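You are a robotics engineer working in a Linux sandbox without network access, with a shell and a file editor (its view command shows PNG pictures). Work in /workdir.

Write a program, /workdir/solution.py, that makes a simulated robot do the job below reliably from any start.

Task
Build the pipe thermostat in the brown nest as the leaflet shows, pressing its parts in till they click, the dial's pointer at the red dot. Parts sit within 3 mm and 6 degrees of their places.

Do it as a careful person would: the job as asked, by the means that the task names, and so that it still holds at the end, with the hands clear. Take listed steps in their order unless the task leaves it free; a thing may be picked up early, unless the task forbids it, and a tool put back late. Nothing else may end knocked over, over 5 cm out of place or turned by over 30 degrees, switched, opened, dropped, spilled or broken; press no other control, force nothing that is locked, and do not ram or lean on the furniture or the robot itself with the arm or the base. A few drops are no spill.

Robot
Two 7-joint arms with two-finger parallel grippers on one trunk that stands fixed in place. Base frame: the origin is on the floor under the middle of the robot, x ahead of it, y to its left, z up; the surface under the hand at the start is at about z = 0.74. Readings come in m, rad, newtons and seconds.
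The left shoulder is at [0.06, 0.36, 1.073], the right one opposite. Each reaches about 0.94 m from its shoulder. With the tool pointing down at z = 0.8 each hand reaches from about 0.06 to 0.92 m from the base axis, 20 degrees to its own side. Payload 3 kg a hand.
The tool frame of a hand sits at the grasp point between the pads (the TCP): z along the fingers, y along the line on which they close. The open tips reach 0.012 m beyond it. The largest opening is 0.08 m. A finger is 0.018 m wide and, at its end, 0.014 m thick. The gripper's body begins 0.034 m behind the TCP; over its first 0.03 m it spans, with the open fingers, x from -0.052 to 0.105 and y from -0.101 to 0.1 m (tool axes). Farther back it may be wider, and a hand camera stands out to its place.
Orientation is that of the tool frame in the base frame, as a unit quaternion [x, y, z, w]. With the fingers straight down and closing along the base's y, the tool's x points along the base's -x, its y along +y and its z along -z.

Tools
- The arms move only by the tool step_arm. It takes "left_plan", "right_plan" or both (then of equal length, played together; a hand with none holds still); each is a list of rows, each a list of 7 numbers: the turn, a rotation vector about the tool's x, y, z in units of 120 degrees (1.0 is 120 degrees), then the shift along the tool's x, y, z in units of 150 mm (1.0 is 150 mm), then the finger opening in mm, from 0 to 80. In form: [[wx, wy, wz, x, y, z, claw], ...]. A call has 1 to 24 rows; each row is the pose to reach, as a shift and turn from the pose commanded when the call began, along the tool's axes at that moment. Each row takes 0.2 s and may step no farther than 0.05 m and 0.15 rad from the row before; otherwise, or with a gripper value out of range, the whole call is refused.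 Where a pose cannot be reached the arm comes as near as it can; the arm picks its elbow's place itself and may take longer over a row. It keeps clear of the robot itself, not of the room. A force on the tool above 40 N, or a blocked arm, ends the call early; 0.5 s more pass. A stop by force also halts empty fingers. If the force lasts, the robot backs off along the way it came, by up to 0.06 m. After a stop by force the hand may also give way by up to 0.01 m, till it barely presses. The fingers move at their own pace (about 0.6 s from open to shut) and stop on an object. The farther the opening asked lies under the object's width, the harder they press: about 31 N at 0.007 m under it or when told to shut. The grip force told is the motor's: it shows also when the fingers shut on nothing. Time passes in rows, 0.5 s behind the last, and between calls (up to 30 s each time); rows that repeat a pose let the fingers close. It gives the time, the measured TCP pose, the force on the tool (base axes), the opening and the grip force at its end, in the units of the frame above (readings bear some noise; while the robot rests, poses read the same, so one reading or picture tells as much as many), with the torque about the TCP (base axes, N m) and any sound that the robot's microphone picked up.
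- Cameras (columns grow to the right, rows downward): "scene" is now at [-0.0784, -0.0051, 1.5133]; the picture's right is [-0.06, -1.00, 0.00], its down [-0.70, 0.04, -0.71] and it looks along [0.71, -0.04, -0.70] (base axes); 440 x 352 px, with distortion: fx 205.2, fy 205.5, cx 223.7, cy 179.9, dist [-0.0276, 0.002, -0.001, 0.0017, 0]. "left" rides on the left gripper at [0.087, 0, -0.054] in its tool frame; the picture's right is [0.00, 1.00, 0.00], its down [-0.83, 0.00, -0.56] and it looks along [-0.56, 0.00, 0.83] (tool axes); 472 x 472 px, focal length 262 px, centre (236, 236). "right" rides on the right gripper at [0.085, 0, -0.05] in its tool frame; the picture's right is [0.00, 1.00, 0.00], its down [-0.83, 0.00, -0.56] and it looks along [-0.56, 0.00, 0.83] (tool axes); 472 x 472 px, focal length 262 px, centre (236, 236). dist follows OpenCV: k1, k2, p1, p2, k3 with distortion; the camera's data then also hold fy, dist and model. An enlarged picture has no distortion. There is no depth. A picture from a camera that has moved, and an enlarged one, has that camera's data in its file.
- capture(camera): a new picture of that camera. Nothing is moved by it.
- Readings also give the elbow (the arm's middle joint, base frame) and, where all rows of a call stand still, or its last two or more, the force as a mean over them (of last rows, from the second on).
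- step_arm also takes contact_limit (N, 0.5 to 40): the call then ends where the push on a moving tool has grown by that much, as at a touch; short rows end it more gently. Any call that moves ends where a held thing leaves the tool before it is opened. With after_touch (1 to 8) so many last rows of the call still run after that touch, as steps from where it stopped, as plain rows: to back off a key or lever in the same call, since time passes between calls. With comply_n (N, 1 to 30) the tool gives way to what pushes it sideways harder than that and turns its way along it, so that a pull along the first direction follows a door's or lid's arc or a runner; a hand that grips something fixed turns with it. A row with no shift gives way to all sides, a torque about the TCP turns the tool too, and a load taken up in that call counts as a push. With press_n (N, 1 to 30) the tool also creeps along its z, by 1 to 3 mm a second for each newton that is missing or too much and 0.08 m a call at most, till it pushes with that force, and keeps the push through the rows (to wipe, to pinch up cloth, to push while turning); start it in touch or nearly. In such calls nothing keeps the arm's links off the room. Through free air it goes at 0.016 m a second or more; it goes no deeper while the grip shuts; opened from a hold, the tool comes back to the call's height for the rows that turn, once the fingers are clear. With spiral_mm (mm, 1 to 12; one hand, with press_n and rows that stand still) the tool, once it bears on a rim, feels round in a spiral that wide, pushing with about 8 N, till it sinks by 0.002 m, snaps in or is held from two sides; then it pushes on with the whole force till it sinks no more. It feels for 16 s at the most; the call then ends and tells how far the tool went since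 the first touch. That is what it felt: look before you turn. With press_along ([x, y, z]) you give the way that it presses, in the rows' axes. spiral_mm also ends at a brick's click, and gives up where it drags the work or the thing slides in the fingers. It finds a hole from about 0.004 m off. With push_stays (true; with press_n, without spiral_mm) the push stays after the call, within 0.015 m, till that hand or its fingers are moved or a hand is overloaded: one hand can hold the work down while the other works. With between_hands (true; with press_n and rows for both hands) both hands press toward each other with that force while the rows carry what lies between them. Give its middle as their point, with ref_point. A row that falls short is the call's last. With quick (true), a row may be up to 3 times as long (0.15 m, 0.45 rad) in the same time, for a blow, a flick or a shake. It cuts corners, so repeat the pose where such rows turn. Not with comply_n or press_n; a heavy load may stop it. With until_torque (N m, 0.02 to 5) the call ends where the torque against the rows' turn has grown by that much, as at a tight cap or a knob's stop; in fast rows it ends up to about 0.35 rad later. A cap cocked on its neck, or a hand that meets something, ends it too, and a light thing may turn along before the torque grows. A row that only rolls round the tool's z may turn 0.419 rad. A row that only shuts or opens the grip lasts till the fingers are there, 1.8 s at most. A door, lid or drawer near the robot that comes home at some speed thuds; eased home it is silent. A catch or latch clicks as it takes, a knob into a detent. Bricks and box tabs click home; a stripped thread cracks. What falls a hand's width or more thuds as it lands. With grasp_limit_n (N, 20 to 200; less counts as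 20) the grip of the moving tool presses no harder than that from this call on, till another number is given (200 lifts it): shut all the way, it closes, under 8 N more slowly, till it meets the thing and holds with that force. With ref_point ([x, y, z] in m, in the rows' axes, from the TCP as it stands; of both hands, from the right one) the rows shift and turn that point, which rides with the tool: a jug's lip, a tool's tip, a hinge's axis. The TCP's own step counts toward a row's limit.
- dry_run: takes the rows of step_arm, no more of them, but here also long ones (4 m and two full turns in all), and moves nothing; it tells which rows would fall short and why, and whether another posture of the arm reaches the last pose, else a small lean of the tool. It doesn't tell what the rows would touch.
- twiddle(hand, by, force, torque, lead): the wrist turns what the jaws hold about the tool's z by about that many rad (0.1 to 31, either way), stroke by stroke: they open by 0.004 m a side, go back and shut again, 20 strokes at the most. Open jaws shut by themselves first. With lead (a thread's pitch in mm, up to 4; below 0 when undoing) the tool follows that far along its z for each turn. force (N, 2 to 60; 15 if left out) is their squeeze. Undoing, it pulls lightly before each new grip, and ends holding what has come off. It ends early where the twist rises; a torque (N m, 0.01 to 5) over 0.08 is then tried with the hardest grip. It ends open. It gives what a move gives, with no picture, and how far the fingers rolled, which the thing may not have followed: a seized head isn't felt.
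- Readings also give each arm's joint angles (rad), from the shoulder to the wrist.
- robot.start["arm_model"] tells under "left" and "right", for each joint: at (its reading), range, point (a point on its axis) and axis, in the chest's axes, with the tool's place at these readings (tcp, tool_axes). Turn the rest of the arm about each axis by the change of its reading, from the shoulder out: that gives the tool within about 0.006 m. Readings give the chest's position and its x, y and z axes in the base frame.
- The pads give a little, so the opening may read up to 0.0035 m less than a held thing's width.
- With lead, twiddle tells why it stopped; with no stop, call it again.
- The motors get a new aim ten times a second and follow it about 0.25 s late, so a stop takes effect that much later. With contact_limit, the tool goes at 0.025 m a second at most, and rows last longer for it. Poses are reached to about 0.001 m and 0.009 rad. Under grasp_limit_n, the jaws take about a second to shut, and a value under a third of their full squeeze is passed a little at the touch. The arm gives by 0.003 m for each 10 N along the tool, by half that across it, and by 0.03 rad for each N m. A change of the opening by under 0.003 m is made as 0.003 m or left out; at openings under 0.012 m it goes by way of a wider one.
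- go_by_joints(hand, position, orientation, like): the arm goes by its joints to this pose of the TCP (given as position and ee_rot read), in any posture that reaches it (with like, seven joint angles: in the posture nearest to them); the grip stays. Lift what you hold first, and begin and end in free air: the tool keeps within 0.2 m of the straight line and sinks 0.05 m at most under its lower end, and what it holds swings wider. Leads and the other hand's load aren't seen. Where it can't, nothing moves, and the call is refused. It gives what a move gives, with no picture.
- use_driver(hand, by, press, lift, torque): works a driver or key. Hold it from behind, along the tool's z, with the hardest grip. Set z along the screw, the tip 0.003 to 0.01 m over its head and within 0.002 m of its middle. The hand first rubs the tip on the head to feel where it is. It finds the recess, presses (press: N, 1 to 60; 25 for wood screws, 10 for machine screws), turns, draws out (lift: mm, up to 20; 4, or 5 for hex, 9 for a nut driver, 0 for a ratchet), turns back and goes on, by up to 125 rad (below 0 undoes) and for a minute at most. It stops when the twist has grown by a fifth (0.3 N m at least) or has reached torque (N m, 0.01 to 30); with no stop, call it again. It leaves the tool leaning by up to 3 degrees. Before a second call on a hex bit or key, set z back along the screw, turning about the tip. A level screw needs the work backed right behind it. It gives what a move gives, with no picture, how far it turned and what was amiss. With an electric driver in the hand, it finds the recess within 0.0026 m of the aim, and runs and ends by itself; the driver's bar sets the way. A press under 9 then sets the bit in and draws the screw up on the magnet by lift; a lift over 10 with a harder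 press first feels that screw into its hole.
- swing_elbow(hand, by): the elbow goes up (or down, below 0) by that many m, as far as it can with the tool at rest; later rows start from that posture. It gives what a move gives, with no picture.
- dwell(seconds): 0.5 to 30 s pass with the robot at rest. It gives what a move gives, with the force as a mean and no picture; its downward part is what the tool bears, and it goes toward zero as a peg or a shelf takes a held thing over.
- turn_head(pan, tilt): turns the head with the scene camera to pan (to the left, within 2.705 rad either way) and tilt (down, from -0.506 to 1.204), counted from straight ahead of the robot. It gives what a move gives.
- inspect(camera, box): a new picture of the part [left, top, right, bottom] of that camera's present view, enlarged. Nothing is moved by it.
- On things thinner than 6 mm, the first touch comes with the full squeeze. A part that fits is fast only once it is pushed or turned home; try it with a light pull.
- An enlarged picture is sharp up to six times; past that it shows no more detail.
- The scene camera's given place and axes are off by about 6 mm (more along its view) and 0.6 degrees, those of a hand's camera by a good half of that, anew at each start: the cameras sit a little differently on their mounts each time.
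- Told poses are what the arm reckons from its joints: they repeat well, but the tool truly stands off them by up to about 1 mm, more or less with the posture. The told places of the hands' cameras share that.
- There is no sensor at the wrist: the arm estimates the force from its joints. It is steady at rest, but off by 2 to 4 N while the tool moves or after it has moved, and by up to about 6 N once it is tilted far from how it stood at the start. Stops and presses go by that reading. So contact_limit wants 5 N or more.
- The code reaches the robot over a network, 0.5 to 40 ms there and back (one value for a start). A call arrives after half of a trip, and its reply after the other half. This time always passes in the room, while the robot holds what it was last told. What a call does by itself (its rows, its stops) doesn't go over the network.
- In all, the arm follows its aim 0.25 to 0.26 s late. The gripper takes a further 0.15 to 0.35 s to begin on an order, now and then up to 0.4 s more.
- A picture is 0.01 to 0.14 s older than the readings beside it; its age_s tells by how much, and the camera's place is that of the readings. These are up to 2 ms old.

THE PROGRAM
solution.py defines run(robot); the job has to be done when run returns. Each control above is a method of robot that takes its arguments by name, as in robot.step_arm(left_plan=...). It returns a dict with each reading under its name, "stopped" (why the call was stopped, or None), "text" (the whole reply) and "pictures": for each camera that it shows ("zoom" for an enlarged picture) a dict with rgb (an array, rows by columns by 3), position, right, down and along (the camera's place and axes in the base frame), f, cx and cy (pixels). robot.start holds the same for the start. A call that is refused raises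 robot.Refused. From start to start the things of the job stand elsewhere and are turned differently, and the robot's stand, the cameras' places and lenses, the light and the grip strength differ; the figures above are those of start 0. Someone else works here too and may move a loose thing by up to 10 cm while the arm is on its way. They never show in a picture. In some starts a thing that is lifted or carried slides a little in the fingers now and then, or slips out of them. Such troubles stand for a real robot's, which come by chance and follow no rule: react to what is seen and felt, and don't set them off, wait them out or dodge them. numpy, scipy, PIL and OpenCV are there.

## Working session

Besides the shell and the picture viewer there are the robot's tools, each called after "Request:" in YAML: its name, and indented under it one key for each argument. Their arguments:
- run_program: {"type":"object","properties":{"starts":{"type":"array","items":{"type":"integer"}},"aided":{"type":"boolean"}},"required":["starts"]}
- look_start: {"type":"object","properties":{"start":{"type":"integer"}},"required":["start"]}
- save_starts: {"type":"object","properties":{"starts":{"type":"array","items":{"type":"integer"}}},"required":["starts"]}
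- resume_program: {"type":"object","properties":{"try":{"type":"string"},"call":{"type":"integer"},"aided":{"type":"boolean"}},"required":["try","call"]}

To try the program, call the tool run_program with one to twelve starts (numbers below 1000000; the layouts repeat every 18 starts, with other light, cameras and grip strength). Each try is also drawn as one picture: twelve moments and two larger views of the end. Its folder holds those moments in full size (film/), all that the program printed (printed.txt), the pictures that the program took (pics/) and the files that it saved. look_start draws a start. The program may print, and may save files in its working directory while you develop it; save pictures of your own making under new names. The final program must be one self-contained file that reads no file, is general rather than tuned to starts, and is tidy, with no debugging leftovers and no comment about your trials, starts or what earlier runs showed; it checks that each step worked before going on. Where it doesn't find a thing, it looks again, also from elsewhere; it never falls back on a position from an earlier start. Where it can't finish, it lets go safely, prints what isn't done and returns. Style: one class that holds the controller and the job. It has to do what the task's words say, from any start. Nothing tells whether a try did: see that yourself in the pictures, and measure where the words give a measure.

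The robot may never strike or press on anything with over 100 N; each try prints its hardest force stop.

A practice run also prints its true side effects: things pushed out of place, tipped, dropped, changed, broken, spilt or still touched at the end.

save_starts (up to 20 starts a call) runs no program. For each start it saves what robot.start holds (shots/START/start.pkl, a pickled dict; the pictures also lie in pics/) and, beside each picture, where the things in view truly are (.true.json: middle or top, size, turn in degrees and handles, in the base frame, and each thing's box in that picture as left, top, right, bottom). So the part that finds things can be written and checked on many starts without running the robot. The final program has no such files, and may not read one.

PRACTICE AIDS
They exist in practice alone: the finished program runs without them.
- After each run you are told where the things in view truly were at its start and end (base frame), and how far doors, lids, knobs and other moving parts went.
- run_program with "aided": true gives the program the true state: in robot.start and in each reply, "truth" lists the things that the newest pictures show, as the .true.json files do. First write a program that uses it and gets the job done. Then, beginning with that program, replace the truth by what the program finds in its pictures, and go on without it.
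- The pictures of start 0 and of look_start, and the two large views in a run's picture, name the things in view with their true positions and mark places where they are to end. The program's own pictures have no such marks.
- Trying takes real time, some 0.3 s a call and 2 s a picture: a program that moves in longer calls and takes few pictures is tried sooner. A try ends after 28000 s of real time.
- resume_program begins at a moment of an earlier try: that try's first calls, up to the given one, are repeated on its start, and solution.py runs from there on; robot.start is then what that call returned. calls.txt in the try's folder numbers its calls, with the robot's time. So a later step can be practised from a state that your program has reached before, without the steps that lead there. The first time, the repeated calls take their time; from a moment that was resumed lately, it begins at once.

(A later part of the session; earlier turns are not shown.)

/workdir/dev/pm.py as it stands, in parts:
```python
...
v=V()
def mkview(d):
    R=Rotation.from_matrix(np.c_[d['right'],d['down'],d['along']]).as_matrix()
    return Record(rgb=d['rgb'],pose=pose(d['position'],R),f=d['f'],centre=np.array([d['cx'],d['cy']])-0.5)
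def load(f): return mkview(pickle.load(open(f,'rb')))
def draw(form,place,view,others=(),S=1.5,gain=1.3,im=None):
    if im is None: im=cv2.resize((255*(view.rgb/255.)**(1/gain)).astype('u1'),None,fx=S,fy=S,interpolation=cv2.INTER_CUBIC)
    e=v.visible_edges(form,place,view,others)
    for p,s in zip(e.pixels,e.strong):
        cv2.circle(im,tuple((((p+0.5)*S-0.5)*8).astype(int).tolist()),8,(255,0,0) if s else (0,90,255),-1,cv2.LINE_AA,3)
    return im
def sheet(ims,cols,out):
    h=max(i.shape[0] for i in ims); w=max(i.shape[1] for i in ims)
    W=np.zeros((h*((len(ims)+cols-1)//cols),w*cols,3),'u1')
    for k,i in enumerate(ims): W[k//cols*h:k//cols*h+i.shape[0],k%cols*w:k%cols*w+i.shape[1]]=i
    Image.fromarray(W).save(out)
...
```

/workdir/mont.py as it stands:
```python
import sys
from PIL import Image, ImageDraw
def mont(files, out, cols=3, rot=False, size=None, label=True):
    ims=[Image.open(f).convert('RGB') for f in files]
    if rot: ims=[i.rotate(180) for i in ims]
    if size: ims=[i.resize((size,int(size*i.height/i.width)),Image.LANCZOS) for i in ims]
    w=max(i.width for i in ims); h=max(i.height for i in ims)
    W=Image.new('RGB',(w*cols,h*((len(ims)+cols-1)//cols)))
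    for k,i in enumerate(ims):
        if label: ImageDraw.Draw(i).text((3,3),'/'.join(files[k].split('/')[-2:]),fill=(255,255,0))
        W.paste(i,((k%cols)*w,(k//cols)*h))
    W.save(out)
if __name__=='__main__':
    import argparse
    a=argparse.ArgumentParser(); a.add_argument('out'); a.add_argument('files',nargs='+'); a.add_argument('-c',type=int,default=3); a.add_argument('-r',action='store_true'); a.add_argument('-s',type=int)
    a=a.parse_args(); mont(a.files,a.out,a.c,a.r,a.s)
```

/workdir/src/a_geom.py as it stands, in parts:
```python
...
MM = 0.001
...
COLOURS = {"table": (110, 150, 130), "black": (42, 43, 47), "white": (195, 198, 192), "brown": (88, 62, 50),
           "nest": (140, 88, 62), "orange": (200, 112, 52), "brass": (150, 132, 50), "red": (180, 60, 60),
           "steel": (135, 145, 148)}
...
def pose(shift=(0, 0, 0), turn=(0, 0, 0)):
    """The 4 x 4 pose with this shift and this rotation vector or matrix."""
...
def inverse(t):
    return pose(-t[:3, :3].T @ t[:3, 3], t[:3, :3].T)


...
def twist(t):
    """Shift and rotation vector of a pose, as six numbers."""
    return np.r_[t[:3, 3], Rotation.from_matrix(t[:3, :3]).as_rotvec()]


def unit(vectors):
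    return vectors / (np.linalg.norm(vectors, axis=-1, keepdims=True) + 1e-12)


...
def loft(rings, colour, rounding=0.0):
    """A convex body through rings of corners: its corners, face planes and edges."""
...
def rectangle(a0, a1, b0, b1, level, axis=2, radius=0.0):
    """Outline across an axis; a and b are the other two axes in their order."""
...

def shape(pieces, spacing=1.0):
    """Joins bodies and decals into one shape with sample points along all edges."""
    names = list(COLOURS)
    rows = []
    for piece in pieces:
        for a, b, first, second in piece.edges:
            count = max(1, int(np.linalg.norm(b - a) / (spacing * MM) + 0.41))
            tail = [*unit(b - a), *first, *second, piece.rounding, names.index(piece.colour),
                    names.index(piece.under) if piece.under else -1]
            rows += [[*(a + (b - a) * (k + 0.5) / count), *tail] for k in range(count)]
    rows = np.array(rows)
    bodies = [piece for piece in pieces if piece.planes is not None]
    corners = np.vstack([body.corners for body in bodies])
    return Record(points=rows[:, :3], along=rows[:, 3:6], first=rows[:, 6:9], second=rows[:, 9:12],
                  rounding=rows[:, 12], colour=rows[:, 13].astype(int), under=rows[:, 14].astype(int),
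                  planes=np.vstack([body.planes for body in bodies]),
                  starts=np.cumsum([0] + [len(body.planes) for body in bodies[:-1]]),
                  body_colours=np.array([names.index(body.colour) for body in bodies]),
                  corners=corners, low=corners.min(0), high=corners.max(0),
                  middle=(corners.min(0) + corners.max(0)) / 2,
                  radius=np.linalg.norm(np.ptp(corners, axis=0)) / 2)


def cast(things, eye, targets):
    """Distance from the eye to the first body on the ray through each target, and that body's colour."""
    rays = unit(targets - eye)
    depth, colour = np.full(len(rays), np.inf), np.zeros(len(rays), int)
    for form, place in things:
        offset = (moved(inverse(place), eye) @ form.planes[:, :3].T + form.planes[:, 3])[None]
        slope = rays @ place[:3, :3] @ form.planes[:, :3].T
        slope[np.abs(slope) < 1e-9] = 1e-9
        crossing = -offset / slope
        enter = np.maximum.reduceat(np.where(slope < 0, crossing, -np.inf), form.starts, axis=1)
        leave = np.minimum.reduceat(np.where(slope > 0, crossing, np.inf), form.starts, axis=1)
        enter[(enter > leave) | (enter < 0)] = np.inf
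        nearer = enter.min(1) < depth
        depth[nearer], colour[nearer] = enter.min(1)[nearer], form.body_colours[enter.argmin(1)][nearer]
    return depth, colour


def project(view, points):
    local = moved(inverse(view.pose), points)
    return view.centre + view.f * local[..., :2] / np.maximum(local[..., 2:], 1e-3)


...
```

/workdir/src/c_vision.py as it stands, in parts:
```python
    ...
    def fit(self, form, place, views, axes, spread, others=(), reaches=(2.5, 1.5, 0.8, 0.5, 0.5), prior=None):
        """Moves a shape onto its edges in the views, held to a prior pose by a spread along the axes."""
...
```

```bash
cd /workdir && cat dev/pm.py dev/exp1.py dev/dims.py
```

```text
# parametrised shapes, for measuring
import sys; sys.path.insert(0,'/workdir')
exec(open('/workdir/src/a_geom.py').read()+"\nclass V:\n"+open('/workdir/src/c_vision.py').read())
import pickle, glob
from PIL import Image
P0=dict(
 nest=dict(hx=85,hy=50,h=8,r=0.8,ix=56.4,iy=26.4,t=6,rh=14,bv=2,gap=11,sx=79,sy=44,sr=3.8,sh=8.8),
 base=dict(hx=56,hy=26,rad=4,h=8,fl=3,wx=50.6,wy=20.6,wt=2.8,wh=16,bv=1.2,gap=7.5,tx=66,ty=10,th=8,cx=-26,cw=16,ch=10,px=20.3,py=14.3,pt=2.7,ph=9,pb=1.5,sx=10,sr=8.8,sh=13,si=7.8,qx=32,qw=9.3,qh=15.3,qz=9),
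 switch=dict(hx=20,hy=14,h=22,r=0.8,nx=24,ny=4,nz=9,sx=0,sr=3,sh=42,cr=6,chh=25,tz0=12,tz1=19,ty0=4,ty1=10,bx=18,by0=8,by1=12,bh=23),
 term=dict(hx=9,hy=15,h=22,r=0.8,pitch=9,hw=2.6,hz=13,sx=4.3,sr=2.5),
 pilot=dict(r=6,c=1,h1=28,h2=34.5,r2=3.8,h=37),
 grom=dict(hy=10,h=19,t=3,g=2,r=0.8,ny=7,nz=17,nz0=0,cz=9.5,r0=7.5,r1=5,cx=14),
 cover=dict(hx=56,hy=26,h=28,rad=4,sx=-26,sr=4.8,px=10,pr=6.7,dy=21,dr=2.4,ny=7.5,nz=17),
 dial=dict(r=15.6,h1=13.7,r2=14.5,h=15,pw=1.2,p0=2,p1=14.5),
 pad=dict(hx=9,z0=-6,z1=12,rad=4,t=9.3,y0=0))
def make(name,p):
    p=Record(**p)
    if name=='nest': return [box(-p.hx,p.hx,-p.hy,p.hy,0,p.h,'nest',p.r),*fence(0,p.ix,p.iy,p.t,p.h,p.rh,p.bv,'nest',p.gap)]+[decal(circle(a*p.sx,b*p.sy,p.sr,p.sh,sides=12),Z,'steel','nest') for a in (-1,1) for b in (-1,1)]
    if name=='base': return [box(-p.hx,p.hx,-p.hy,p.hy,0,p.fl,'black',0,p.rad),
        *[loft([np.vstack([rectangle(-p.hx,p.hx,-p.hy,p.hy,z,2,p.rad)[:8],[(-p.hx,p.wy,z),(p.hx,p.wy,z)]])*(1,s,1) for z in (p.fl,p.h)],'black') for s in (-1,1)],
        box(-p.hx,-p.wx,-p.wy,p.wy,p.fl,p.h,'black'),box(p.wx,p.hx,-p.wy,p.wy,p.fl,p.h,'black'),
        *fence(0,p.wx,p.wy,p.wt,p.h,p.wh,p.bv,'black',p.gap,True),box(p.hx,p.tx,-p.ty,p.ty,0,p.th,'black',0.6),
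        *fence(p.cx,p.px,p.py,p.pt,p.fl,p.ph,p.pb,'black',4.4),*fence(p.qx,p.qw,p.qh,p.pt,p.fl,p.qz,p.pb,'black'),
        lathe([(p.sr,p.fl),(p.sr,p.sh)],'black',p.sx),
        decal(rectangle(p.cx-p.cw,p.cx+p.cw,-p.ch,p.ch,p.fl+0.1),Z,'orange','black')]
    if name=='switch': return [box(-p.hx,p.hx,-p.hy,p.hy,0,p.h,'brown',p.r),box(p.hx-1,p.nx,-p.ny,p.ny,0,p.nz,'brown',0.5),
        lathe([(p.cr,p.h),(p.cr,p.chh)],'brass',p.sx),lathe([(p.sr,p.chh),(p.sr,p.sh-1.2),(p.sr-1,p.sh)],'brass',p.sx),
        box(-p.bx,p.bx,p.by0,p.by1,p.h,p.bh,'steel')]+[decal(rectangle(s*p.ty0,s*p.ty1,p.tz0,p.tz1,p.hx+0.2,0),X,'brass','brown') for s in (-1,1)]
    if name=='term': return [box(-p.hx,p.hx,-p.hy,p.hy,0,p.h,'white',p.r)]+[decal(rectangle(k*p.pitch-p.hw,k*p.pitch+p.hw,p.hz-p.hw,p.hz+p.hw,s*(p.hx+0.05),0),s*X,'black','white') for s in (-1,1) for k in (-1,0,1)]+[decal(circle(s*p.sx,k*p.pitch,p.sr,p.h+0.3,sides=12),Z,'brass','white') for s in (-1,1) for k in (-1,0,1)]
    if name=='pilot': return [lathe([(p.r-p.c,0),(p.r,p.c),(p.r,p.h1)],'white'),lathe([(p.r,p.h1),(p.r,p.h2),(p.r2,p.h)],'orange')]
    if name=='grom': return [box(-p.g-p.t,-p.g,-p.hy,p.hy,0,p.h,'black',p.r),box(p.g,p.g+p.t,-p.hy,p.hy,0,p.h,'black',p.r),box(-p.g,p.g,-p.ny,p.ny,p.nz0,p.nz,'black'),lathe([(p.r0,p.g+p.t),(p.r1,p.cx)],'black',0,p.cz,0)]
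    if name=='cover': return [box(-p.hx,p.hx,-p.hy,p.hy,0,p.h,'white',0,p.rad),decal(circle(p.sx,0,p.sr,p.h),Z,'black','white'),decal(circle(p.px,0,p.pr,p.h),Z,'black','white'),decal(circle(p.sx,p.dy,p.dr,p.h,sides=12),Z,'red','white')]
    if name=='dial': return [lathe([(p.r,0),(p.r,p.h1),(p.r2,p.h)],'black'),decal(rectangle(-p.pw,p.pw,p.p0,p.p1,p.h+0.1),Z,'white','black')]
v=V()
def mkview(d):
    R=Rotation.from_matrix(np.c_[d['right'],d['down'],d['along']]).as_matrix()
    return Record(rgb=d['rgb'],pose=pose(d['position'],R),f=d['f'],centre=np.array([d['cx'],d['cy']])-0.5)
def load(f): return mkview(pickle.load(open(f,'rb')))
def draw(form,place,view,others=(),S=1.5,gain=1.3,im=None):
    if im is None: im=cv2.resize((255*(view.rgb/255.)**(1/gain)).astype('u1'),None,fx=S,fy=S,interpolation=cv2.INTER_CUBIC)
    e=v.visible_edges(form,place,view,others)
    for p,s in zip(e.pixels,e.strong):
        cv2.circle(im,tuple((((p+0.5)*S-0.5)*8).astype(int).tolist()),8,(255,0,0) if s else (0,90,255),-1,cv2.LINE_AA,3)
    return im
def sheet(ims,cols,out):
    h=max(i.shape[0] for i in ims); w=max(i.shape[1] for i in ims)
    W=np.zeros((h*((len(ims)+cols-1)//cols),w*cols,3),'u1')
    for k,i in enumerate(ims): W[k//cols*h:k//cols*h+i.shape[0],k%cols*w:k%cols*w+i.shape[1]]=i
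    Image.fromarray(W).save(out)
def rest(form,turn,xy,yaw):
    R=pose(turn=Z*yaw)@pose(turn=turn); c=moved(R,form.corners); m=moved(R,form.middle)
    return pose([xy[0]-m[0],xy[1]-m[1],TABLE_Z-c[:,2].min()])@R
def run(robot):
    robot=Proxy(robot); s=ThermostatBuilder(robot)
    def go(h,T):
        q,ok=s.postures(h,T); r=s.swing(h,T,q[0])
        if not r or not ok[0]: robot.note('go',ok,r,np.round(q,2))
    def at(p,yaw=0,tilt=0): return pose(p)@upright(yaw*DEG,tilt*DEG)
    # low views of the nest
    go('right',at([0.42,-0.36,1.0]))
    go('left',at([0.62,-0.013,0.85],0,-30)); keep(s.photograph('left',np.array([0.77,-0.013,0.75]),0.1),'nest_low')
    keep(s.photograph('left',np.array([0.75,-0.07,0.75]),0.045),'nest_low2')
    go('left',at([0.42,0.36,1.0]))
    for h,name,z,yaw,op in [('left','black base shell',0.754,13,70),('right','cream cover',0.767,-23,70),('right','black dial',0.754,12,50),('right','black cable grommet',0.756,65,40)]:
        o='left' if h=='right' else 'right'; sg=1 if h=='left' else -1; n=name.split()[-1]
        c=np.array(robot.truth[name]['centre']); c[2]=z
        if n=='shell': c[:2]+=0.005*np.array([np.cos(13*DEG),np.sin(13*DEG)])
        go(h,at(c+[0,0,0.08],yaw)); s.set_fingers(h,op*MM); s.slide(h,at(c,yaw),0.01); s.set_fingers(h,0)
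        s.slide(h,at(c+[0,0,0.08],yaw),0.01)
        keep(s.photograph(h,moved(s.tool(h),[0,0,0.01]),0.07 if op>60 else 0.03),n+'_held')
        P=np.array([0.55,0.08*sg,1.02]); go(h,at(P,0))
        cam=pose(turn=X*sg*56*DEG)@upright(sg*90*DEG); cam[:3,3]=P+[0,-sg*(0.13 if op>60 else 0.1),0.03]
        s.slide(o,pose([0.55,-0.3*sg,1.05])@pose(turn=cam[:3,:3]),0.04); s.slide(o,cam,0.03)
        for k,(yw,tl) in enumerate([(0,0),(-sg*90,0),(sg*90,0),(sg*90,-60)]):
            go(h,at(P,yw,tl)); keep(s.photograph(o,moved(s.tool(h),[0,0,0.01]),0.07 if (op>60 and k in(0,3)) else 0.035),f'{n}_show{k}')
        go(h,at(P,0)); s.slide(o,pose([0.55,-0.3*sg,1.05])@pose(turn=cam[:3,:3]),0.04); go(o,at([0.42,-0.36*sg,1.0]))
        go(h,at(c+[0,0,0.08],yaw)); s.slide(h,at(c+[0,0,0.0005],yaw),0.01); s.set_fingers(h,op*MM); s.slide(h,at(c+[0,0,0.08],yaw)); s.set_fingers(h,0.08)
        go(h,at([0.42,0.36*sg,1.0]))
from pm import *
import copy
init=pickle.load(open('init.pkl','rb'))
good=dict(nest='nest_90',base='base_top',switch='switch_90',term='term_top',pilot='pilot_top',grom='grom_top',cover='cover_top',dial='dial_top')
hand=dict(nest=1,base=0,switch=0,term=0,pilot=1,grom=1,cover=1,dial=1)
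free=dict(nest='hx hy h ix iy t rh bv gap sx sy sr sh',base='rad h fl wx wy wt wh tx ty th cx cw ch sx sr sh qx qz ph px py qw qh',switch='hx hy h nx ny nz sx sr sh cr chh tz0 tz1 ty0 ty1 bx by0 by1 bh r',term='hx hy h pitch hw hz sx sr r',pilot='r c h1 h2 r2 h',grom='hy h t g ny nz cz r0 r1 cx r',cover='rad sx sr px pr dy dr h',dial='r h1 r2 h pw p0 p1')
import os
if os.path.exists('dims.pkl'): P,T,cam=pickle.load(open('dims.pkl','rb'))
else:
    P=copy.deepcopy(P0); cam=np.zeros((2,7)); cam[1,:3]=[0,0,-0.008]; T={}
    for n,g in good.items():
        t=[v_[1] for k,v_ in init.items() if g+'.pkl' in k][0]; form=shape(make(n,P[n])); t=pose([0,0,TABLE_Z-moved(t,form.corners)[:,2].min()])@t; T[n]=t
    T['term']=T['term']
raw={n:[load(f) for f in init if init[f][0]==n and not f.endswith(('topl.pkl','topr.pkl'))] for n in good}
def cv(view,c): return Record(rgb=view.rgb,pose=view.pose@pose(c[:3],c[3:6]),f=view.f*(1+c[6]),centre=view.centre)
sp=lambda n:1.5 if n in('nest','base','cover') else 0.7
def place(n,form,x):
    t=pose([x[0],x[1],0])@T[n]; t[:3,:3]=pose(turn=Z*x[2])[:3,:3]@t[:3,:3]
    return pose([0,0,TABLE_Z-moved(t,form.corners)[:,2].min()])@t
reaches=[float(a) for a in sys.argv[2:]]; dofree=int(sys.argv[1])
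for reach in reaches:
    cols={}; blocks=[]
    def col(k): return cols.setdefault(k,len(cols))
    for n in good:
        form=shape(make(n,P[n]),sp(n)); t=place(n,form,[0,0,0]); h=hand[n]
        alts={k:shape(make(n,{**P[n],k:P[n][k]+1e-3}),sp(n)) for k in (free[n].split() if dofree else [])}
        for i,w in enumerate(raw[n]):
            vw=cv(w,cam[h]); e=v.visible_edges(form,t,vw); off,cl=v.measure_edges(vw,e,reach*MM)
            def d(form_,t_,vw_): return ((project(vw_,v.edge_points(form_,t_,vw_.pose[:3,3],e.chosen)[0])-e.pixels)*e.normals).sum(1)/e.scale/MM
            J={}
            for j in range(7): J[col(('cam',h,j))]=d(form,t,cv(w,cam[h]+1e-6*np.eye(7)[j]))/1e-3
            for j in range(3): J[col((n,j))]=d(form,place(n,form,1e-6*np.eye(3)[j]),vw)/1e-3
            for j in range(3): J[col(('vw',n,i,j))]=d(form,pose(1e-6*np.eye(3)[j])@t,vw)/1e-3
            for k,a in alts.items():
                if len(a.points)==len(form.points): J[col((n,k))]=d(a,place(n,a,[0,0,0]),vw)/1e-3
            wt=cl**2*np.where(e.strong,1,0.3); blocks.append((n,J,off/e.scale/MM,wt*200/max(wt.sum(),200)))
    N=len(cols); x=np.zeros(N)
    prior=np.zeros(N); p0=np.zeros(N)
    for k,i in cols.items():
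        if k[0]=='cam': prior[i]=1/(8 if k[2]<3 else 8 if k[2]<6 else 3)**2; p0[i]=cam[k[1],k[2]]*1000
        elif k[0]=='vw': prior[i]=1/0.25**2
        elif isinstance(k[1],str): prior[i]=1/2.**2; p0[i]=P[k[0]][k[1]]-P0[k[0]][k[1]]
        else: prior[i]=1e-4
    for wd in (1,0.5,0.3,0.3):
        H=np.diag(prior); g=-prior*p0; rms={}
        for n,J,r,wt in blocks:
            idx=list(J); A=np.stack([J[i] for i in idx],1); e=r-A@x[idx]; w=wt/(1+(e/(wd*reach))**2)**2/0.3**2
            H[np.ix_(idx,idx)]+=A.T@(w[:,None]*A); g[idx]+=A.T@(w*r); rms.setdefault(n,[]).append(np.sqrt((w*e*e).sum()/w.sum()))
        x=np.linalg.solve(H,g)
    for k,i in cols.items():
        if k[0]=='cam': cam[k[1],k[2]]+=x[i]/1000
        elif k[0]!='vw' and isinstance(k[1],str): P[k[0]][k[1]]+=x[i]
    for n in good: T[n]=place(n,shape(make(n,P[n]),sp(n)),[x[cols[(n,j)]]/1000 for j in range(3)])
    print(reach,{n:round(np.mean(r),3) for n,r in rms.items()})
print(np.round(cam*1000,2))
for n in good:
    print(n,np.round(moved(T[n],shape(make(n,P[n])).middle)*1000,1),' '.join('%s=%.2f'%(k,P[n][k]) for k in free[n].split()))
    print('    view offs',[np.round([x[cols[('vw',n,i,j)]] for j in range(3)],1).tolist() for i in range(len(raw[n]))])
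pickle.dump((P,T,cam),open('dims.pkl','wb'))
for n in good:
    form=shape(make(n,P[n]),sp(n))
    for i,w in enumerate(raw[n]): Image.fromarray(draw(form,pose([x[cols[('vw',n,i,j)]]/1000 for j in range(3)])@T[n],cv(w,cam[hand[n]]))).save(f'/workdir/view/d_{n}{i}.png')
```

```bash
cd /workdir && ls runs/009_start0 runs/006_start0 runs/007_start0 runs/008_start0 && python mont.py view/m.png runs/009_start0/shell_show0.png runs/009_start0/shell_show1.png runs/009_start0/shell_show2.png runs/009_start0/shell_held.png runs/009_start0/nest_low.png runs/009_start0/nest_low2.png -c 3 -s 472
```

```text
runs/006_start0:
base_-180.pkl
base_-180.png
base_-90.pkl
base_-90.png
base_0.pkl
base_0.png
base_90.pkl
base_90.png
base_top.pkl
base_top.png
calls.txt
cover_-70.pkl
cover_-70.png
cover_0.pkl
cover_0.png
cover_160.pkl
cover_160.png
cover_90.pkl
cover_90.png
cover_top.pkl
cover_top.png
dial_-70.pkl
dial_-70.png
dial_110.pkl
dial_110.png
dial_20.pkl
dial_20.png
dial_200.pkl
dial_200.png
dial_top.pkl
dial_top.png
film
film.png
grom_-25.pkl
grom_-25.png
grom_-70.pkl
grom_-70.png
grom_155.pkl
grom_155.png
grom_20.pkl
grom_20.png
grom_200.pkl
grom_200.png
grom_65.pkl
grom_65.png
grom_top.pkl
grom_top.png
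nest_0.pkl
nest_0.png
nest_180.pkl
nest_180.png
nest_90.pkl
nest_90.png
nest_top.pkl
nest_top.png
nest_topl.pkl
nest_topl.png
nest_topr.pkl
nest_topr.png
pics
pilot_-70.pkl
pilot_-70.png
pilot_110.pkl
pilot_110.png
pilot_20.pkl
pilot_20.png
pilot_200.pkl
pilot_200.png
pilot_top.pkl
pilot_top.png
printed.txt
solution.py
switch_-180.pkl
switch_-180.png
switch_-90.pkl
switch_-90.png
switch_0.pkl
switch_0.png
switch_90.pkl
switch_90.png
switch_top.pkl
switch_top.png
term_-10.pkl
term_-10.png
term_-100.pkl
term_-100.png
term_-190.pkl
term_-190.png
term_60.pkl
term_60.png
term_top.pkl
term_top.png

runs/007_start0:
calls.txt
film
film.png
fing_0.pkl
fing_0.png
fing_12.pkl
fing_12.png
fing_30.pkl
fing_30.png
fing_30z.pkl
fing_30z.png
fing_50.pkl
fing_50.png
fing_80.pkl
fing_80.png
fing_80l.pkl
fing_80l.png
fing_80r.pkl
fing_80r.png
pics
printed.txt
solution.py

runs/008_start0:
calls.txt
film
film.png
pad2_a.pkl
pad2_a.png
pad2_b.pkl
pad2_b.png
pad2_c.pkl
pad2_c.png
pad_a.pkl
pad_a.png
pad_b.pkl
pad_b.png
pad_c.pkl
pad_c.png
pics
printed.txt
solution.py

runs/009_start0:
calls.txt
cover_held.pkl
cover_held.png
cover_show0.pkl
cover_show0.png
cover_show1.pkl
cover_show1.png
cover_show2.pkl
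cover_show2.png
cover_show3.pkl
cover_show3.png
dial_held.pkl
dial_held.png
dial_show0.pkl
dial_show0.png
dial_show1.pkl
dial_show1.png
dial_show2.pkl
dial_show2.png
dial_show3.pkl
dial_show3.png
film
film.png
grommet_held.pkl
grommet_held.png
grommet_show0.pkl
grommet_show0.png
grommet_show1.pkl
grommet_show1.png
grommet_show2.pkl
grommet_show2.png
grommet_show3.pkl
grommet_show3.png
log.txt
nest_low.pkl
nest_low.png
nest_low2.pkl
nest_low2.png
pics
printed.txt
shell_held.pkl
shell_held.png
shell_show0.pkl
shell_show0.png
shell_show1.pkl
shell_show1.png
shell_show2.pkl
shell_show2.png
shell_show3.pkl
shell_show3.png
solution.py
```

View /workdir/start0/pics/000_scene.png

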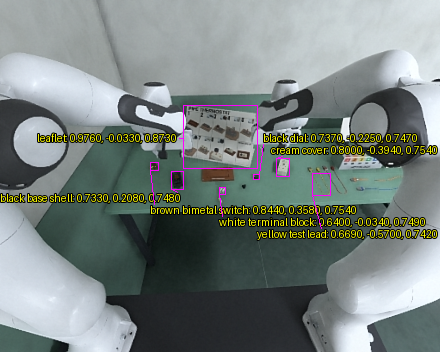

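View /workdir/view/m.png

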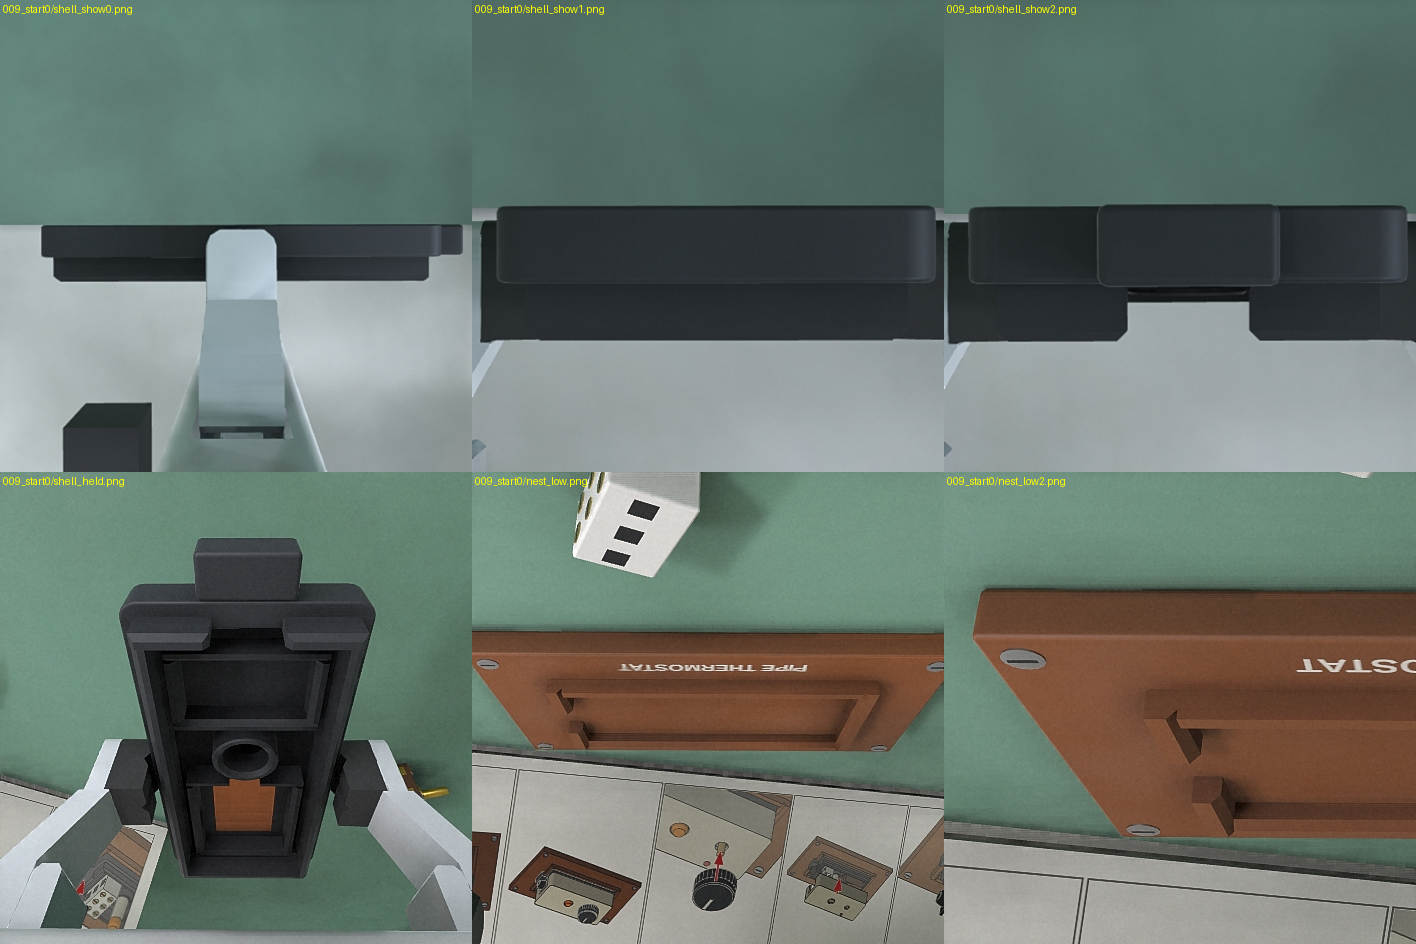

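```bash
cd /workdir && python mont.py view/m.png runs/007_start0/fing_80.png runs/007_start0/fing_80l.png runs/007_start0/fing_80r.png runs/007_start0/fing_30z.png runs/008_start0/pad_a.png runs/008_start0/pad2_a.png -c 3 -s 472; cat runs/007_start0/solution.py | tail -30; cd dev; python -c "
import pickle,numpy as np
P,T,cam=pickle.load(open('dims.pkl','rb'))
print(np.round(cam*1000,2))
for k in P: print(k,{a:round(float(b),2) for a,b in P[k].items()})
for k in T: print(k,np.round(T[k],4).tolist())
"
```

```text
    return s.zoom(h, [c[0]-r, c[1]-r, c[0]+r, c[1]+r], name)
def turn(s, h, p, y0, y1, tilt=0):
    n = int(np.ceil(abs(y1-y0)/120)) or 1
    for k in range(1, n+1): s.move(h, p, tool(y0+(y1-y0)*k/n, tilt))
def rows_to(s,h,poses):
    p0,R0=s.cmd[h]
    return [[float(x) for x in list(Rot.from_matrix(R0.T@Rm).as_rotvec()/np.radians(120))+list(R0.T@(np.array(p)-p0)/0.15)+[40]] for p,Rm in poses]
def run(robot):
    s = R(robot)
    h='left'
    t=time.time(); r=robot.dry_run(left_plan=rows_to(s,h,[([0.64,0.42,0.85],tool(0)),([0.64,0.42,0.85],tool(-90)),([0.64,0.42,0.77],tool(-90,55))])); print(time.time()-t, r)
    t=time.time(); r=robot.dry_run(left_plan=rows_to(s,h,[([0.64,0.42,0.85],tool(0)),([0.9,0.3,0.77],tool(0)),([0.64,0.42,0.85],tool(100)),([0.64,0.42,0.85],tool(170))])); print(time.time()-t, r)
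    P=np.array([0.62,0.42,0.82])
    s.move(h,P,tool(0),claw=30)
    s.move(h,P,tool(-90))
    for tilt in [0,-25,-32,-40,-50,0,45,55,65]:
        s.move(h,P,tool(-90,tilt),ang=0.08)
        z0={0:0.765,-25:0.765,-32:0.77,-40:0.78,-50:0.80,45:0.77,55:0.775,65:0.79}[tilt]
        s.move(h,[P[0],P[1],z0],step=0.02)
        r=s.move(h,[P[0],P[1],0.745],step=0.002,contact_limit=5)
        print(tilt, r['left_position'], r['left_ft_force'], r['left_torque'], r['left_joint angles'])
        if tilt==0: print(r['text'])
        s.move(h,P,step=0.02)
    s.move(h,P+[0,0,0.05],tool(-90),ang=0.08)
    for c in (80,50,30,12,0):
        s.move(h,P+[0,0,0.05],claw=c,hold=5)
        print(s.last['left_gripper_width'])
        s.cap(h,f'fing_{c}')
        if c==80: s.zoom(h,[300,290,420,410],'fing_80r');s.zoom(h,[50,290,170,410],'fing_80l')
        if c==30: s.zoom(h,[146,260,326,440],'fing_30z')
[[ -1.84  -0.83   1.99  -2.01  -4.04  -2.89   0.18]
 [ -0.89   1.77 -11.45   0.62   5.91  -8.61   2.91]]
nest {'hx': 87.44, 'hy': 51.59, 'h': 10.32, 'r': 0.8, 'ix': 56.36, 'iy': 26.41, 't': 6.85, 'rh': 14.21, 'bv': -0.0, 'gap': 10.96, 'sx': 80.88, 'sy': 45.02, 'sr': 3.95, 'sh': 10.7}
base {'hx': 56.0, 'hy': 26.0, 'rad': 5.77, 'h': 3.12, 'fl': 3.63, 'wx': 49.14, 'wy': 19.5, 'wt': 4.52, 'wh': 12.99, 'bv': 1.2, 'gap': 7.5, 'tx': 65.08, 'ty': 9.68, 'th': 8.26, 'cx': -25.43, 'cw': 15.83, 'ch': 9.91, 'px': 19.95, 'py': 15.14, 'pt': 2.7, 'ph': 9.63, 'pb': 1.5, 'sx': 10.09, 'sr': 8.67, 'sh': 11.21, 'si': 7.8, 'qx': 32.02, 'qw': 9.55, 'qh': 15.09, 'qz': 8.71}
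switch {'hx': 19.7, 'hy': 13.81, 'h': 21.86, 'r': 1.61, 'nx': 23.56, 'ny': 3.66, 'nz': 8.02, 'sx': 0.09, 'sr': 2.72, 'sh': 41.38, 'cr': 5.9, 'chh': 24.89, 'tz0': 10.9, 'tz1': 18.78, 'ty0': 4.7, 'ty1': 10.84, 'bx': 17.6, 'by0': 5.39, 'by1': 12.36, 'bh': 21.89}
term {'hx': 8.87, 'hy': 14.75, 'h': 21.65, 'r': 1.1, 'pitch': 9.81, 'hw': 2.7, 'hz': 11.95, 'sx': 4.53, 'sr': 2.76}
pilot {'r': 6.04, 'c': 1.12, 'h1': 28.03, 'h2': 34.15, 'r2': 3.9, 'h': 36.56}
grom {'hy': 9.98, 'h': 18.72, 't': 3.21, 'g': 1.98, 'r': 1.0, 'ny': 6.7, 'nz': 17.67, 'nz0': 0.0, 'cz': 8.37, 'r0': 7.78, 'r1': 5.3, 'cx': 14.01}
cover {'hx': 56.0, 'hy': 26.0, 'h': 28.09, 'rad': 3.77, 'sx': -26.06, 'sr': 4.89, 'px': 9.91, 'pr': 6.88, 'dy': 21.04, 'dr': 2.42, 'ny': 7.5, 'nz': 17.0}
dial {'r': 15.73, 'h1': 14.07, 'r2': 14.77, 'h': 15.23, 'pw': 1.26, 'p0': 1.93, 'p1': 14.65}
pad {'hx': 9.0, 'z0': -6.0, 'z1': 12.0, 'rad': 4.0, 't': 9.3, 'y0': 0.0}
nest [[0.0094, 1.0, -0.0002, 0.7713], [-1.0, 0.0094, -0.0009, -0.0138], [-0.0009, 0.0002, 1.0, 0.7401], [0.0, 0.0, 0.0, 1.0]]
base [[-0.9736, 0.2284, -0.0001, 0.7385], [-0.2284, -0.9736, -0.0001, 0.2095], [-0.0001, -0.0, 1.0, 0.74], [0.0, 0.0, 0.0, 1.0]]
switch [[-0.827, 0.001, -0.5622, 0.8575], [-0.5622, -0.0003, 0.827, 0.3418], [0.0007, 1.0, 0.0008, 0.7538], [0.0, 0.0, 0.0, 1.0]]
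term [[0.0, 0.9048, -0.4258, 0.6454], [-0.0, -0.4258, -0.9048, -0.0246], [-1.0, 0.0, 0.0, 0.7489], [0.0, 0.0, 0.0, 1.0]]
pilot [[0.0001, -0.3848, 0.923, 0.564], [0.0, 0.923, 0.3848, -0.0244], [-1.0, -0.0, 0.0001, 0.746], [0.0, 0.0, 0.0, 1.0]]
grom [[0.4101, -0.912, 0.0001, 0.6627], [0.912, 0.4101, 0.0002, -0.1507], [-0.0002, 0.0, 1.0, 0.74], [0.0, 0.0, 0.0, 1.0]]
cover [[0.9216, 0.3882, -0.0001, 0.8013], [-0.3882, 0.9216, -0.0, -0.3929], [0.0001, 0.0001, 1.0, 0.74], [0.0, 0.0, 0.0, 1.0]]
dial [[0.9773, -0.2121, -0.0, 0.7381], [0.2121, 0.9773, -0.0, -0.2244], [0.0, 0.0, 1.0, 0.74], [0.0, 0.0, 0.0, 1.0]]
```

View /workdir/view/m.png

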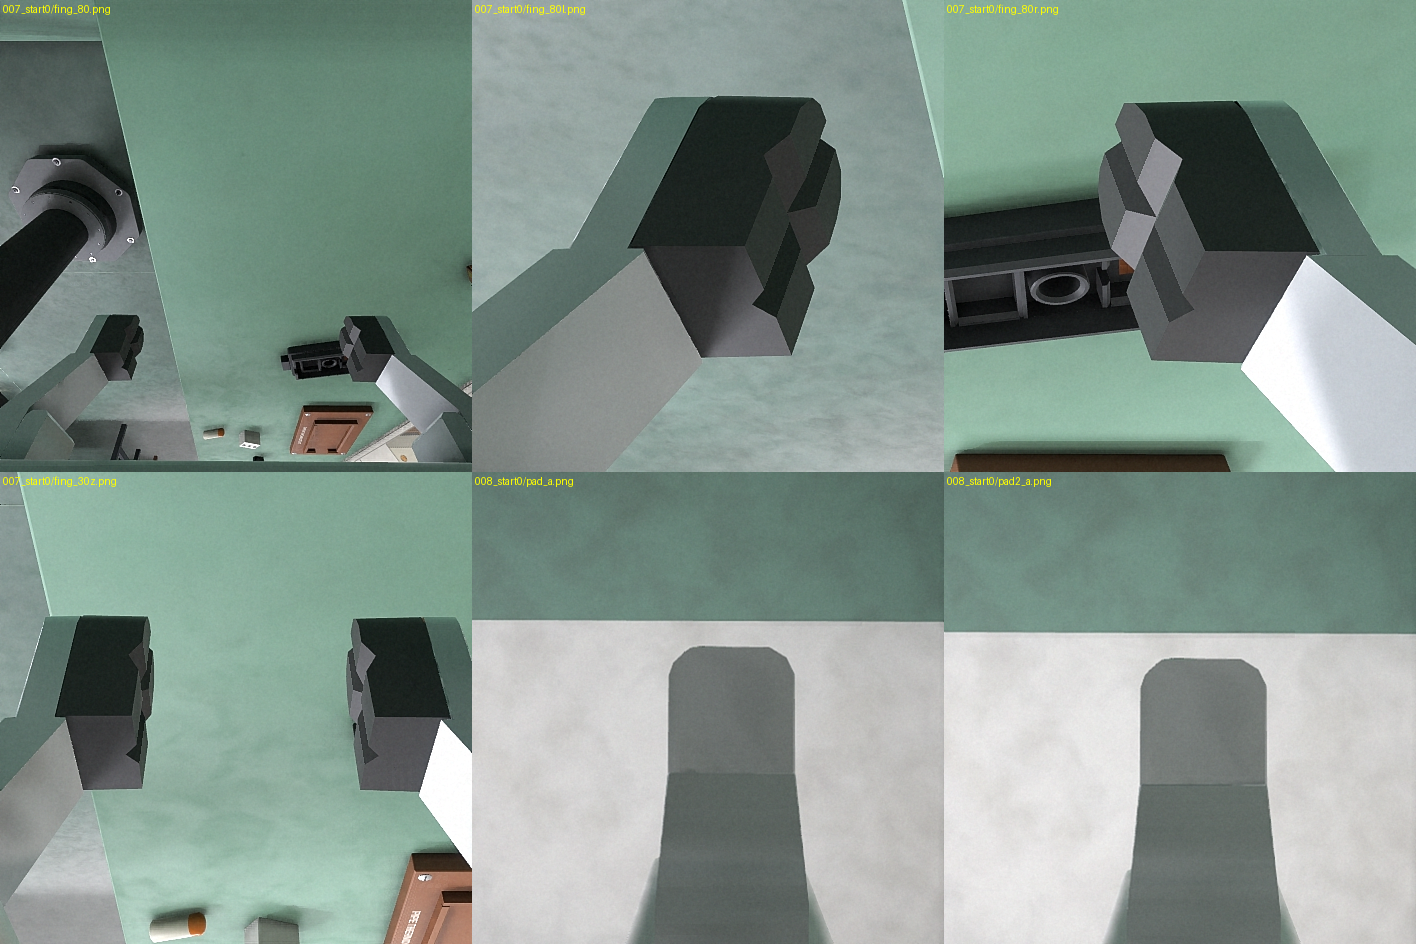

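```bash
cd /workdir && python - <<'EOF'
s=open('src/a_geom.py').read()
old=s[s.index('def shape(pieces'):s.index('def cast(')]
new='''def depth_in(body, points):
    """How deep each point lies in a convex body; below zero outside it."""
    return -(points @ body.planes[:, :3].T + body.planes[:, 3]).max(-1)


def shape(pieces, spacing=1.0):
    """Joins bodies and decals into one shape with sample points along the edges that lie bare."""
    names = list(COLOURS)
    bodies = [piece for piece in pieces if piece.planes is not None]
    table = []
    for piece in pieces:
        rows = []
        for a, b, first, second in piece.edges:
            count = max(1, int(np.linalg.norm(b - a) / (spacing * MM) + 0.41))
            tail = [*unit(b - a), *first, *second, piece.rounding, names.index(piece.colour),
                    names.index(piece.under) if piece.under else -1]
            rows += [[*(a + (b - a) * (k + 0.5) / count), *tail] for k in range(count)]
        rows = np.array(rows)
        for body in bodies:
            if piece.under is None and body is not piece and body.colour == piece.colour:
                for out, back in ((slice(6, 9), slice(9, 12)), (slice(9, 12), slice(6, 9))):
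                    aside = unit(rows[:, back] - rows[:, out] * (rows[:, out] * rows[:, back]).sum(1, keepdims=True))
                    rows = rows[depth_in(body, rows[:, :3] + 0.02 * MM * (rows[:, out] - 4 * aside)) < 0]
        table.append(rows)
    rows = np.vstack(table)
    corners = np.vstack([body.corners for body in bodies])
    return Record(points=rows[:, :3], along=rows[:, 3:6], first=rows[:, 6:9], second=rows[:, 9:12],
                  rounding=rows[:, 12], colour=rows[:, 13].astype(int), under=rows[:, 14].astype(int),
                  bodies=bodies, planes=np.vstack([body.planes for body in bodies]),
                  starts=np.cumsum([0] + [len(body.planes) for body in bodies[:-1]]),
                  body_colours=np.array([names.index(body.colour) for body in bodies]),
                  corners=corners, low=corners.min(0), high=corners.max(0),
                  middle=(corners.min(0) + corners.max(0)) / 2,
                  radius=np.linalg.norm(np.ptp(corners, axis=0)) / 2)


'''
open('src/a_geom.py','w').write(s.replace(old,new))
EOF
cat > dev/padfit.py <<'EOF'
from pm import *
def padshape(opening,p):
    p=Record(**p); pieces=[]
    tip=[(p.hx,p.z1-p.rad),(p.hx-p.rad*(1-np.cos(np.pi/4)),p.z1-p.rad*(1-np.sin(np.pi/4))),(p.hx-p.rad,p.z1)]
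    full=[(p.hx,p.z0)]+tip+[(-a,b) for a,b in tip[::-1]]+[(-p.hx,p.z0)]
    for s in (-1,1):
        ring=lambda o,y: np.insert(np.array(o,float),1,s*(opening/2+y),axis=1)
        pieces+=[loft([ring(full,p.gd+p.y0),ring(full,p.t)],'black'),loft([ring(full,p.t),ring(full,14)],'steel')]
        for m in (-1,1):
            up=lambda g:[(m*a,b) for a,b in [(p.hx,p.gz+g)]+tip+[(g,p.z1),(g,p.gz+g)]]
            lo=lambda g:[(m*a,b) for a,b in [(p.hx,p.gz-g),(p.hx,p.z0),(g,p.z0),(g,p.gz-g)]]
            pieces+=[loft([ring(o(p.gw),p.y0),ring(o(0),p.gd+p.y0)],'black') for o in (up,lo)]
        pieces.append(loft([rectangle(-9,9,s*(opening/2+p.t),s*(opening/2+14),p.z0),rectangle(-10,10,s*(opening/2+19),s*(opening/2+27),-24)],'steel'))
    return shape(pieces,0.7)
PP=dict(hx=9,z0=-6,z1=12,rad=4,t=9.3,y0=0,gd=1.8,gw=2.75,gz=3)
if __name__=='__main__':
    st=pickle.load(open('../shots/0/start.pkl','rb'))
    vs=[(load(f'../runs/007_start0/{n}.pkl'),o) for n,o in (('fing_80l',80),('fing_80r',80),('fing_30z',30))]
    d=pickle.load(open('../runs/007_start0/fing_80l.pkl','rb')); print(d.keys())
    told=mkview(st['pictures']['left']).pose; tool=pose(st['left_position'],Rotation.from_quat(st['left_ee_rot']).as_matrix())
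    on=inverse(tool)@told; print(np.round(on,4))
    for w,o in vs: w.pose=on.copy()
    ims=[]
    f=padshape(80,PP); r=v.fit(f,np.eye(4),[w for w,o in vs[:2]],np.eye(3),[0.006]*3+[0.006]*3,reaches=(4,3,2,1,0.6,0.4,0.4))
    print(np.round(twist(r.place)*1000,2),r.support, np.round(twist(inverse(on)@inverse(r.place)@on)*1000,2))
    for w,o in vs: ims.append(draw(padshape(o,PP),r.place,w,S=1.3))
    sheet(ims,3,'../view/m.png')
EOF
cd dev && python padfit.py; grep -v "^ " ../runs/007_start0/printed.txt | tail -8
```

```text
dict_keys(['position', 'right', 'down', 'along', 'f', 'cx', 'cy', 'age_s', 'rgb', 'read'])
[[-9.000e-04 -8.266e-01 -5.628e-01  8.630e-02]
 [ 1.000e+00 -7.000e-04 -5.000e-04 -1.000e-04]
 [ 1.000e-04 -5.628e-01  8.266e-01 -5.330e-02]
 [ 0.000e+00  0.000e+00  0.000e+00  1.000e+00]]
[-2.28  1.53  1.82 -4.55  1.73  1.24] 0.3243722332718903 [-1.4  -1.02 -2.72 -1.74 -3.06 -3.59]
55 [0.6202, 0.4198, 0.7569] [-2.9, 0.7, 1.1] [-0.27, -0.1, -0.27] [0.723, 0.895, -0.632, 1.979, -0.675, 0.761, -0.754]
STOP stopped in row 13 (left hand): the force on the tool changed by as much as was asked; the commanded pose now lies on the row's line, as far along as the tool got
65 [0.6204, 0.4202, 0.7683] [-1.7, 0.3, 1.0] [-0.24, -0.08, -0.16] [0.78, 0.953, -0.649, 1.929, -0.731, 0.913, -0.695]
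0.08
0.0501
0.03
0.012
0.0
```

View /workdir/view/m.png

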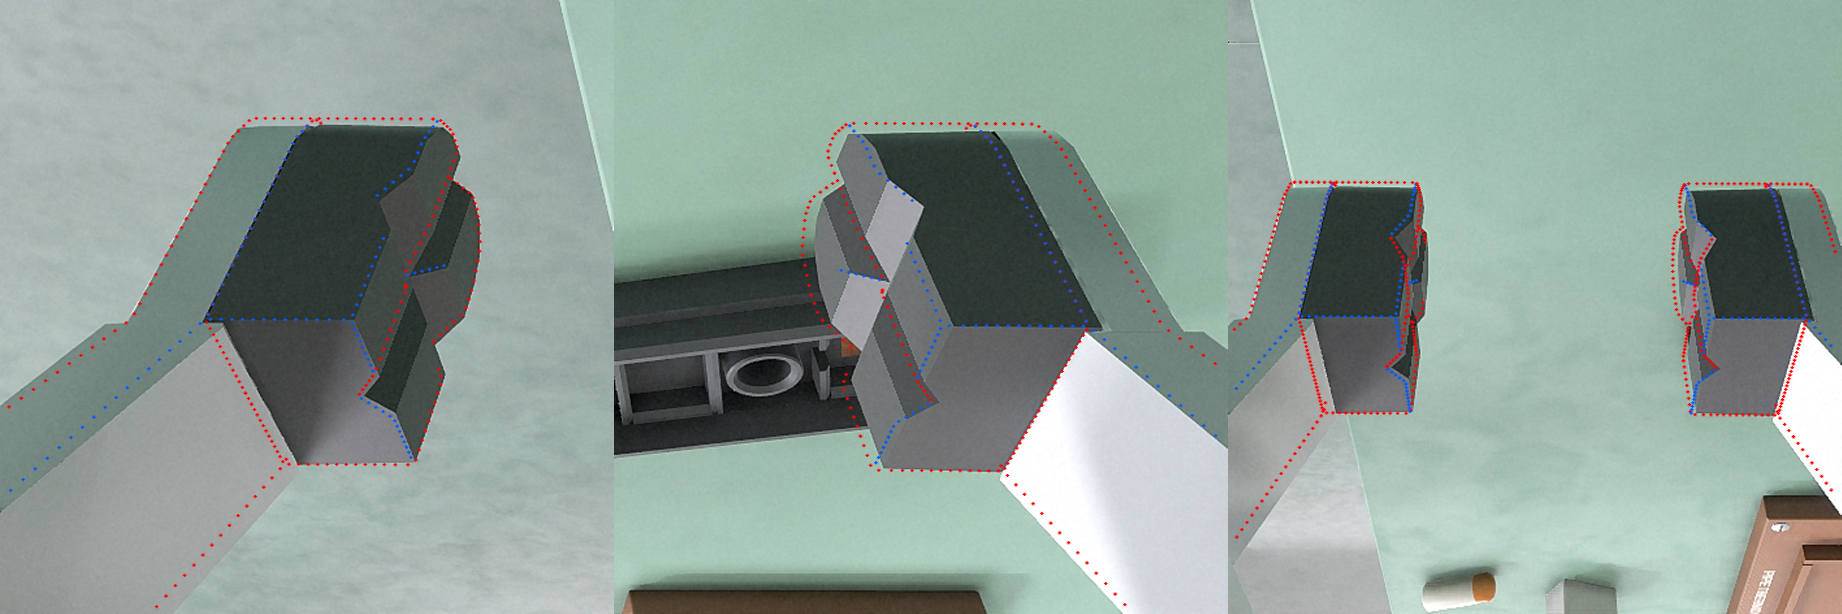

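```bash
cd /workdir/dev && cat > padfit2.py <<'EOF'
from padfit import *
from scipy.optimize import least_squares
st=pickle.load(open('../shots/0/start.pkl','rb'))
d=pickle.load(open('../runs/007_start0/fing_80l.pkl','rb')); rd=d['read']; print({k:v_ for k,v_ in rd.items() if 'left' in k})
tool=pose(rd['left_position'],Rotation.from_quat(rd['left_ee_rot']).as_matrix())
vs=[(load(f'../runs/007_start0/{n}.pkl'),o) for n,o in (('fing_80l',80),('fing_80r',80),('fing_30z',30))]
for w,o in vs: w.pose=inverse(tool)@w.pose
on=vs[0][0].pose.copy(); print(np.round(on,4), vs[0][0].f, vs[0][0].centre)
L=[(204,321),(355,320),(414,461),(365,396),(378,376),(395,412),(380,203),(392,230),(415,172),(444,375),(434,343),(466,315),(411,280)]
Rr=[(487,330),(340,326),(270,468),(323,404),(310,381),(290,418),(309,205),(297,238),(274,180),(239,381),(250,349),(216,320),(274,282)]
def pts(x,s):
    hx,z0,t,gd,gw,gz,gw2=x
    return np.array([(hx,t,z0),(hx,0,z0),(-hx,0,z0),(0,gd,z0),(gw,0,z0),(-gw,0,z0),(hx,gd,gz),(hx,0,gz-gw2),(hx,0,gz+gw2),(-hx,0,gz-gw2),(-hx,gd,gz),(-hx,0,gz+gw2),(0,gd,gz)])*[1,s,1]+[0,s*40,0]
def res(x):
    out=[]
    for (w,o),P,s in zip(vs,(L,Rr),(-1,1)):
        w2=Record(pose=on@pose(x[:3]/1000,x[3:6]/1000),f=w.f,centre=w.centre)
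        out+=list((project(w2,pts(x[6:],s)*MM)-(np.array(P)+.5)/1.3+.5).ravel())
    return np.r_[out,x[:3]/4,x[3:6]/4,(x[11]-3)*10]
r=least_squares(res,np.r_[np.zeros(6),9,-6,10,1.8,2.75,3,2.75]); print(np.round(r.x,2),np.round(r.fun,1))
EOF
python padfit2.py
```

```text
{'left_position': [0.6196, 0.4202, 0.8703], 'left_ee_rot': [0.707, 0.707, 0.001, 0.001], 'left_ft_force': [-1.7, 0.2, -1.2], 'left_mean force': [-1.6, 0.24, -1.24], 'left_torque': [-0.19, -0.14, -0.13], 'left_gripper_width': 0.08, 'left_finger_force': 0.1, 'left_joint angles': [0.08, 0.351, -0.185, 2.178, 0.108, 0.618, -1.752], 'left_elbow': [0.2449, 0.3599, 1.3419], "left joints allow a turn about the tool's z of": [2.618, -4.363]}
[[-3.000e-04 -8.272e-01 -5.619e-01  8.610e-02]
 [ 1.000e+00 -5.000e-04  2.000e-04  4.000e-04]
 [-5.000e-04 -5.619e-01  8.272e-01 -5.340e-02]
 [ 0.000e+00  0.000e+00  0.000e+00  1.000e+00]] 1031.0 [ 731.1 -212.9]
[-2.32 -0.66 -2.23  1.22 -3.86 -3.95  8.64 -5.82  9.54  1.52  2.29  3.
  2.38] [ 1.1 -0.8  0.1  0.6  1.3  0.6 -0.4 -0.8  0.7  0.1 -0.   1.1  0.6 -0.9
 -1.   1.6 -0.5  0.8  0.5 -0.6  0.5  0.8 -1.5  0.2 -1.5 -2.7  1.1 -1.6
 -1.9  0.9 -0.6 -0.1  0.9 -2.   0.5  1.1  2.   1.3 -1.1  2.   1.3 -0.1
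 -0.9 -1.3 -1.  -1.  -2.3  0.5  0.5  0.3  1.4  0.1 -0.6 -0.2 -0.6  0.3
 -1.  -1.   0. ]
```

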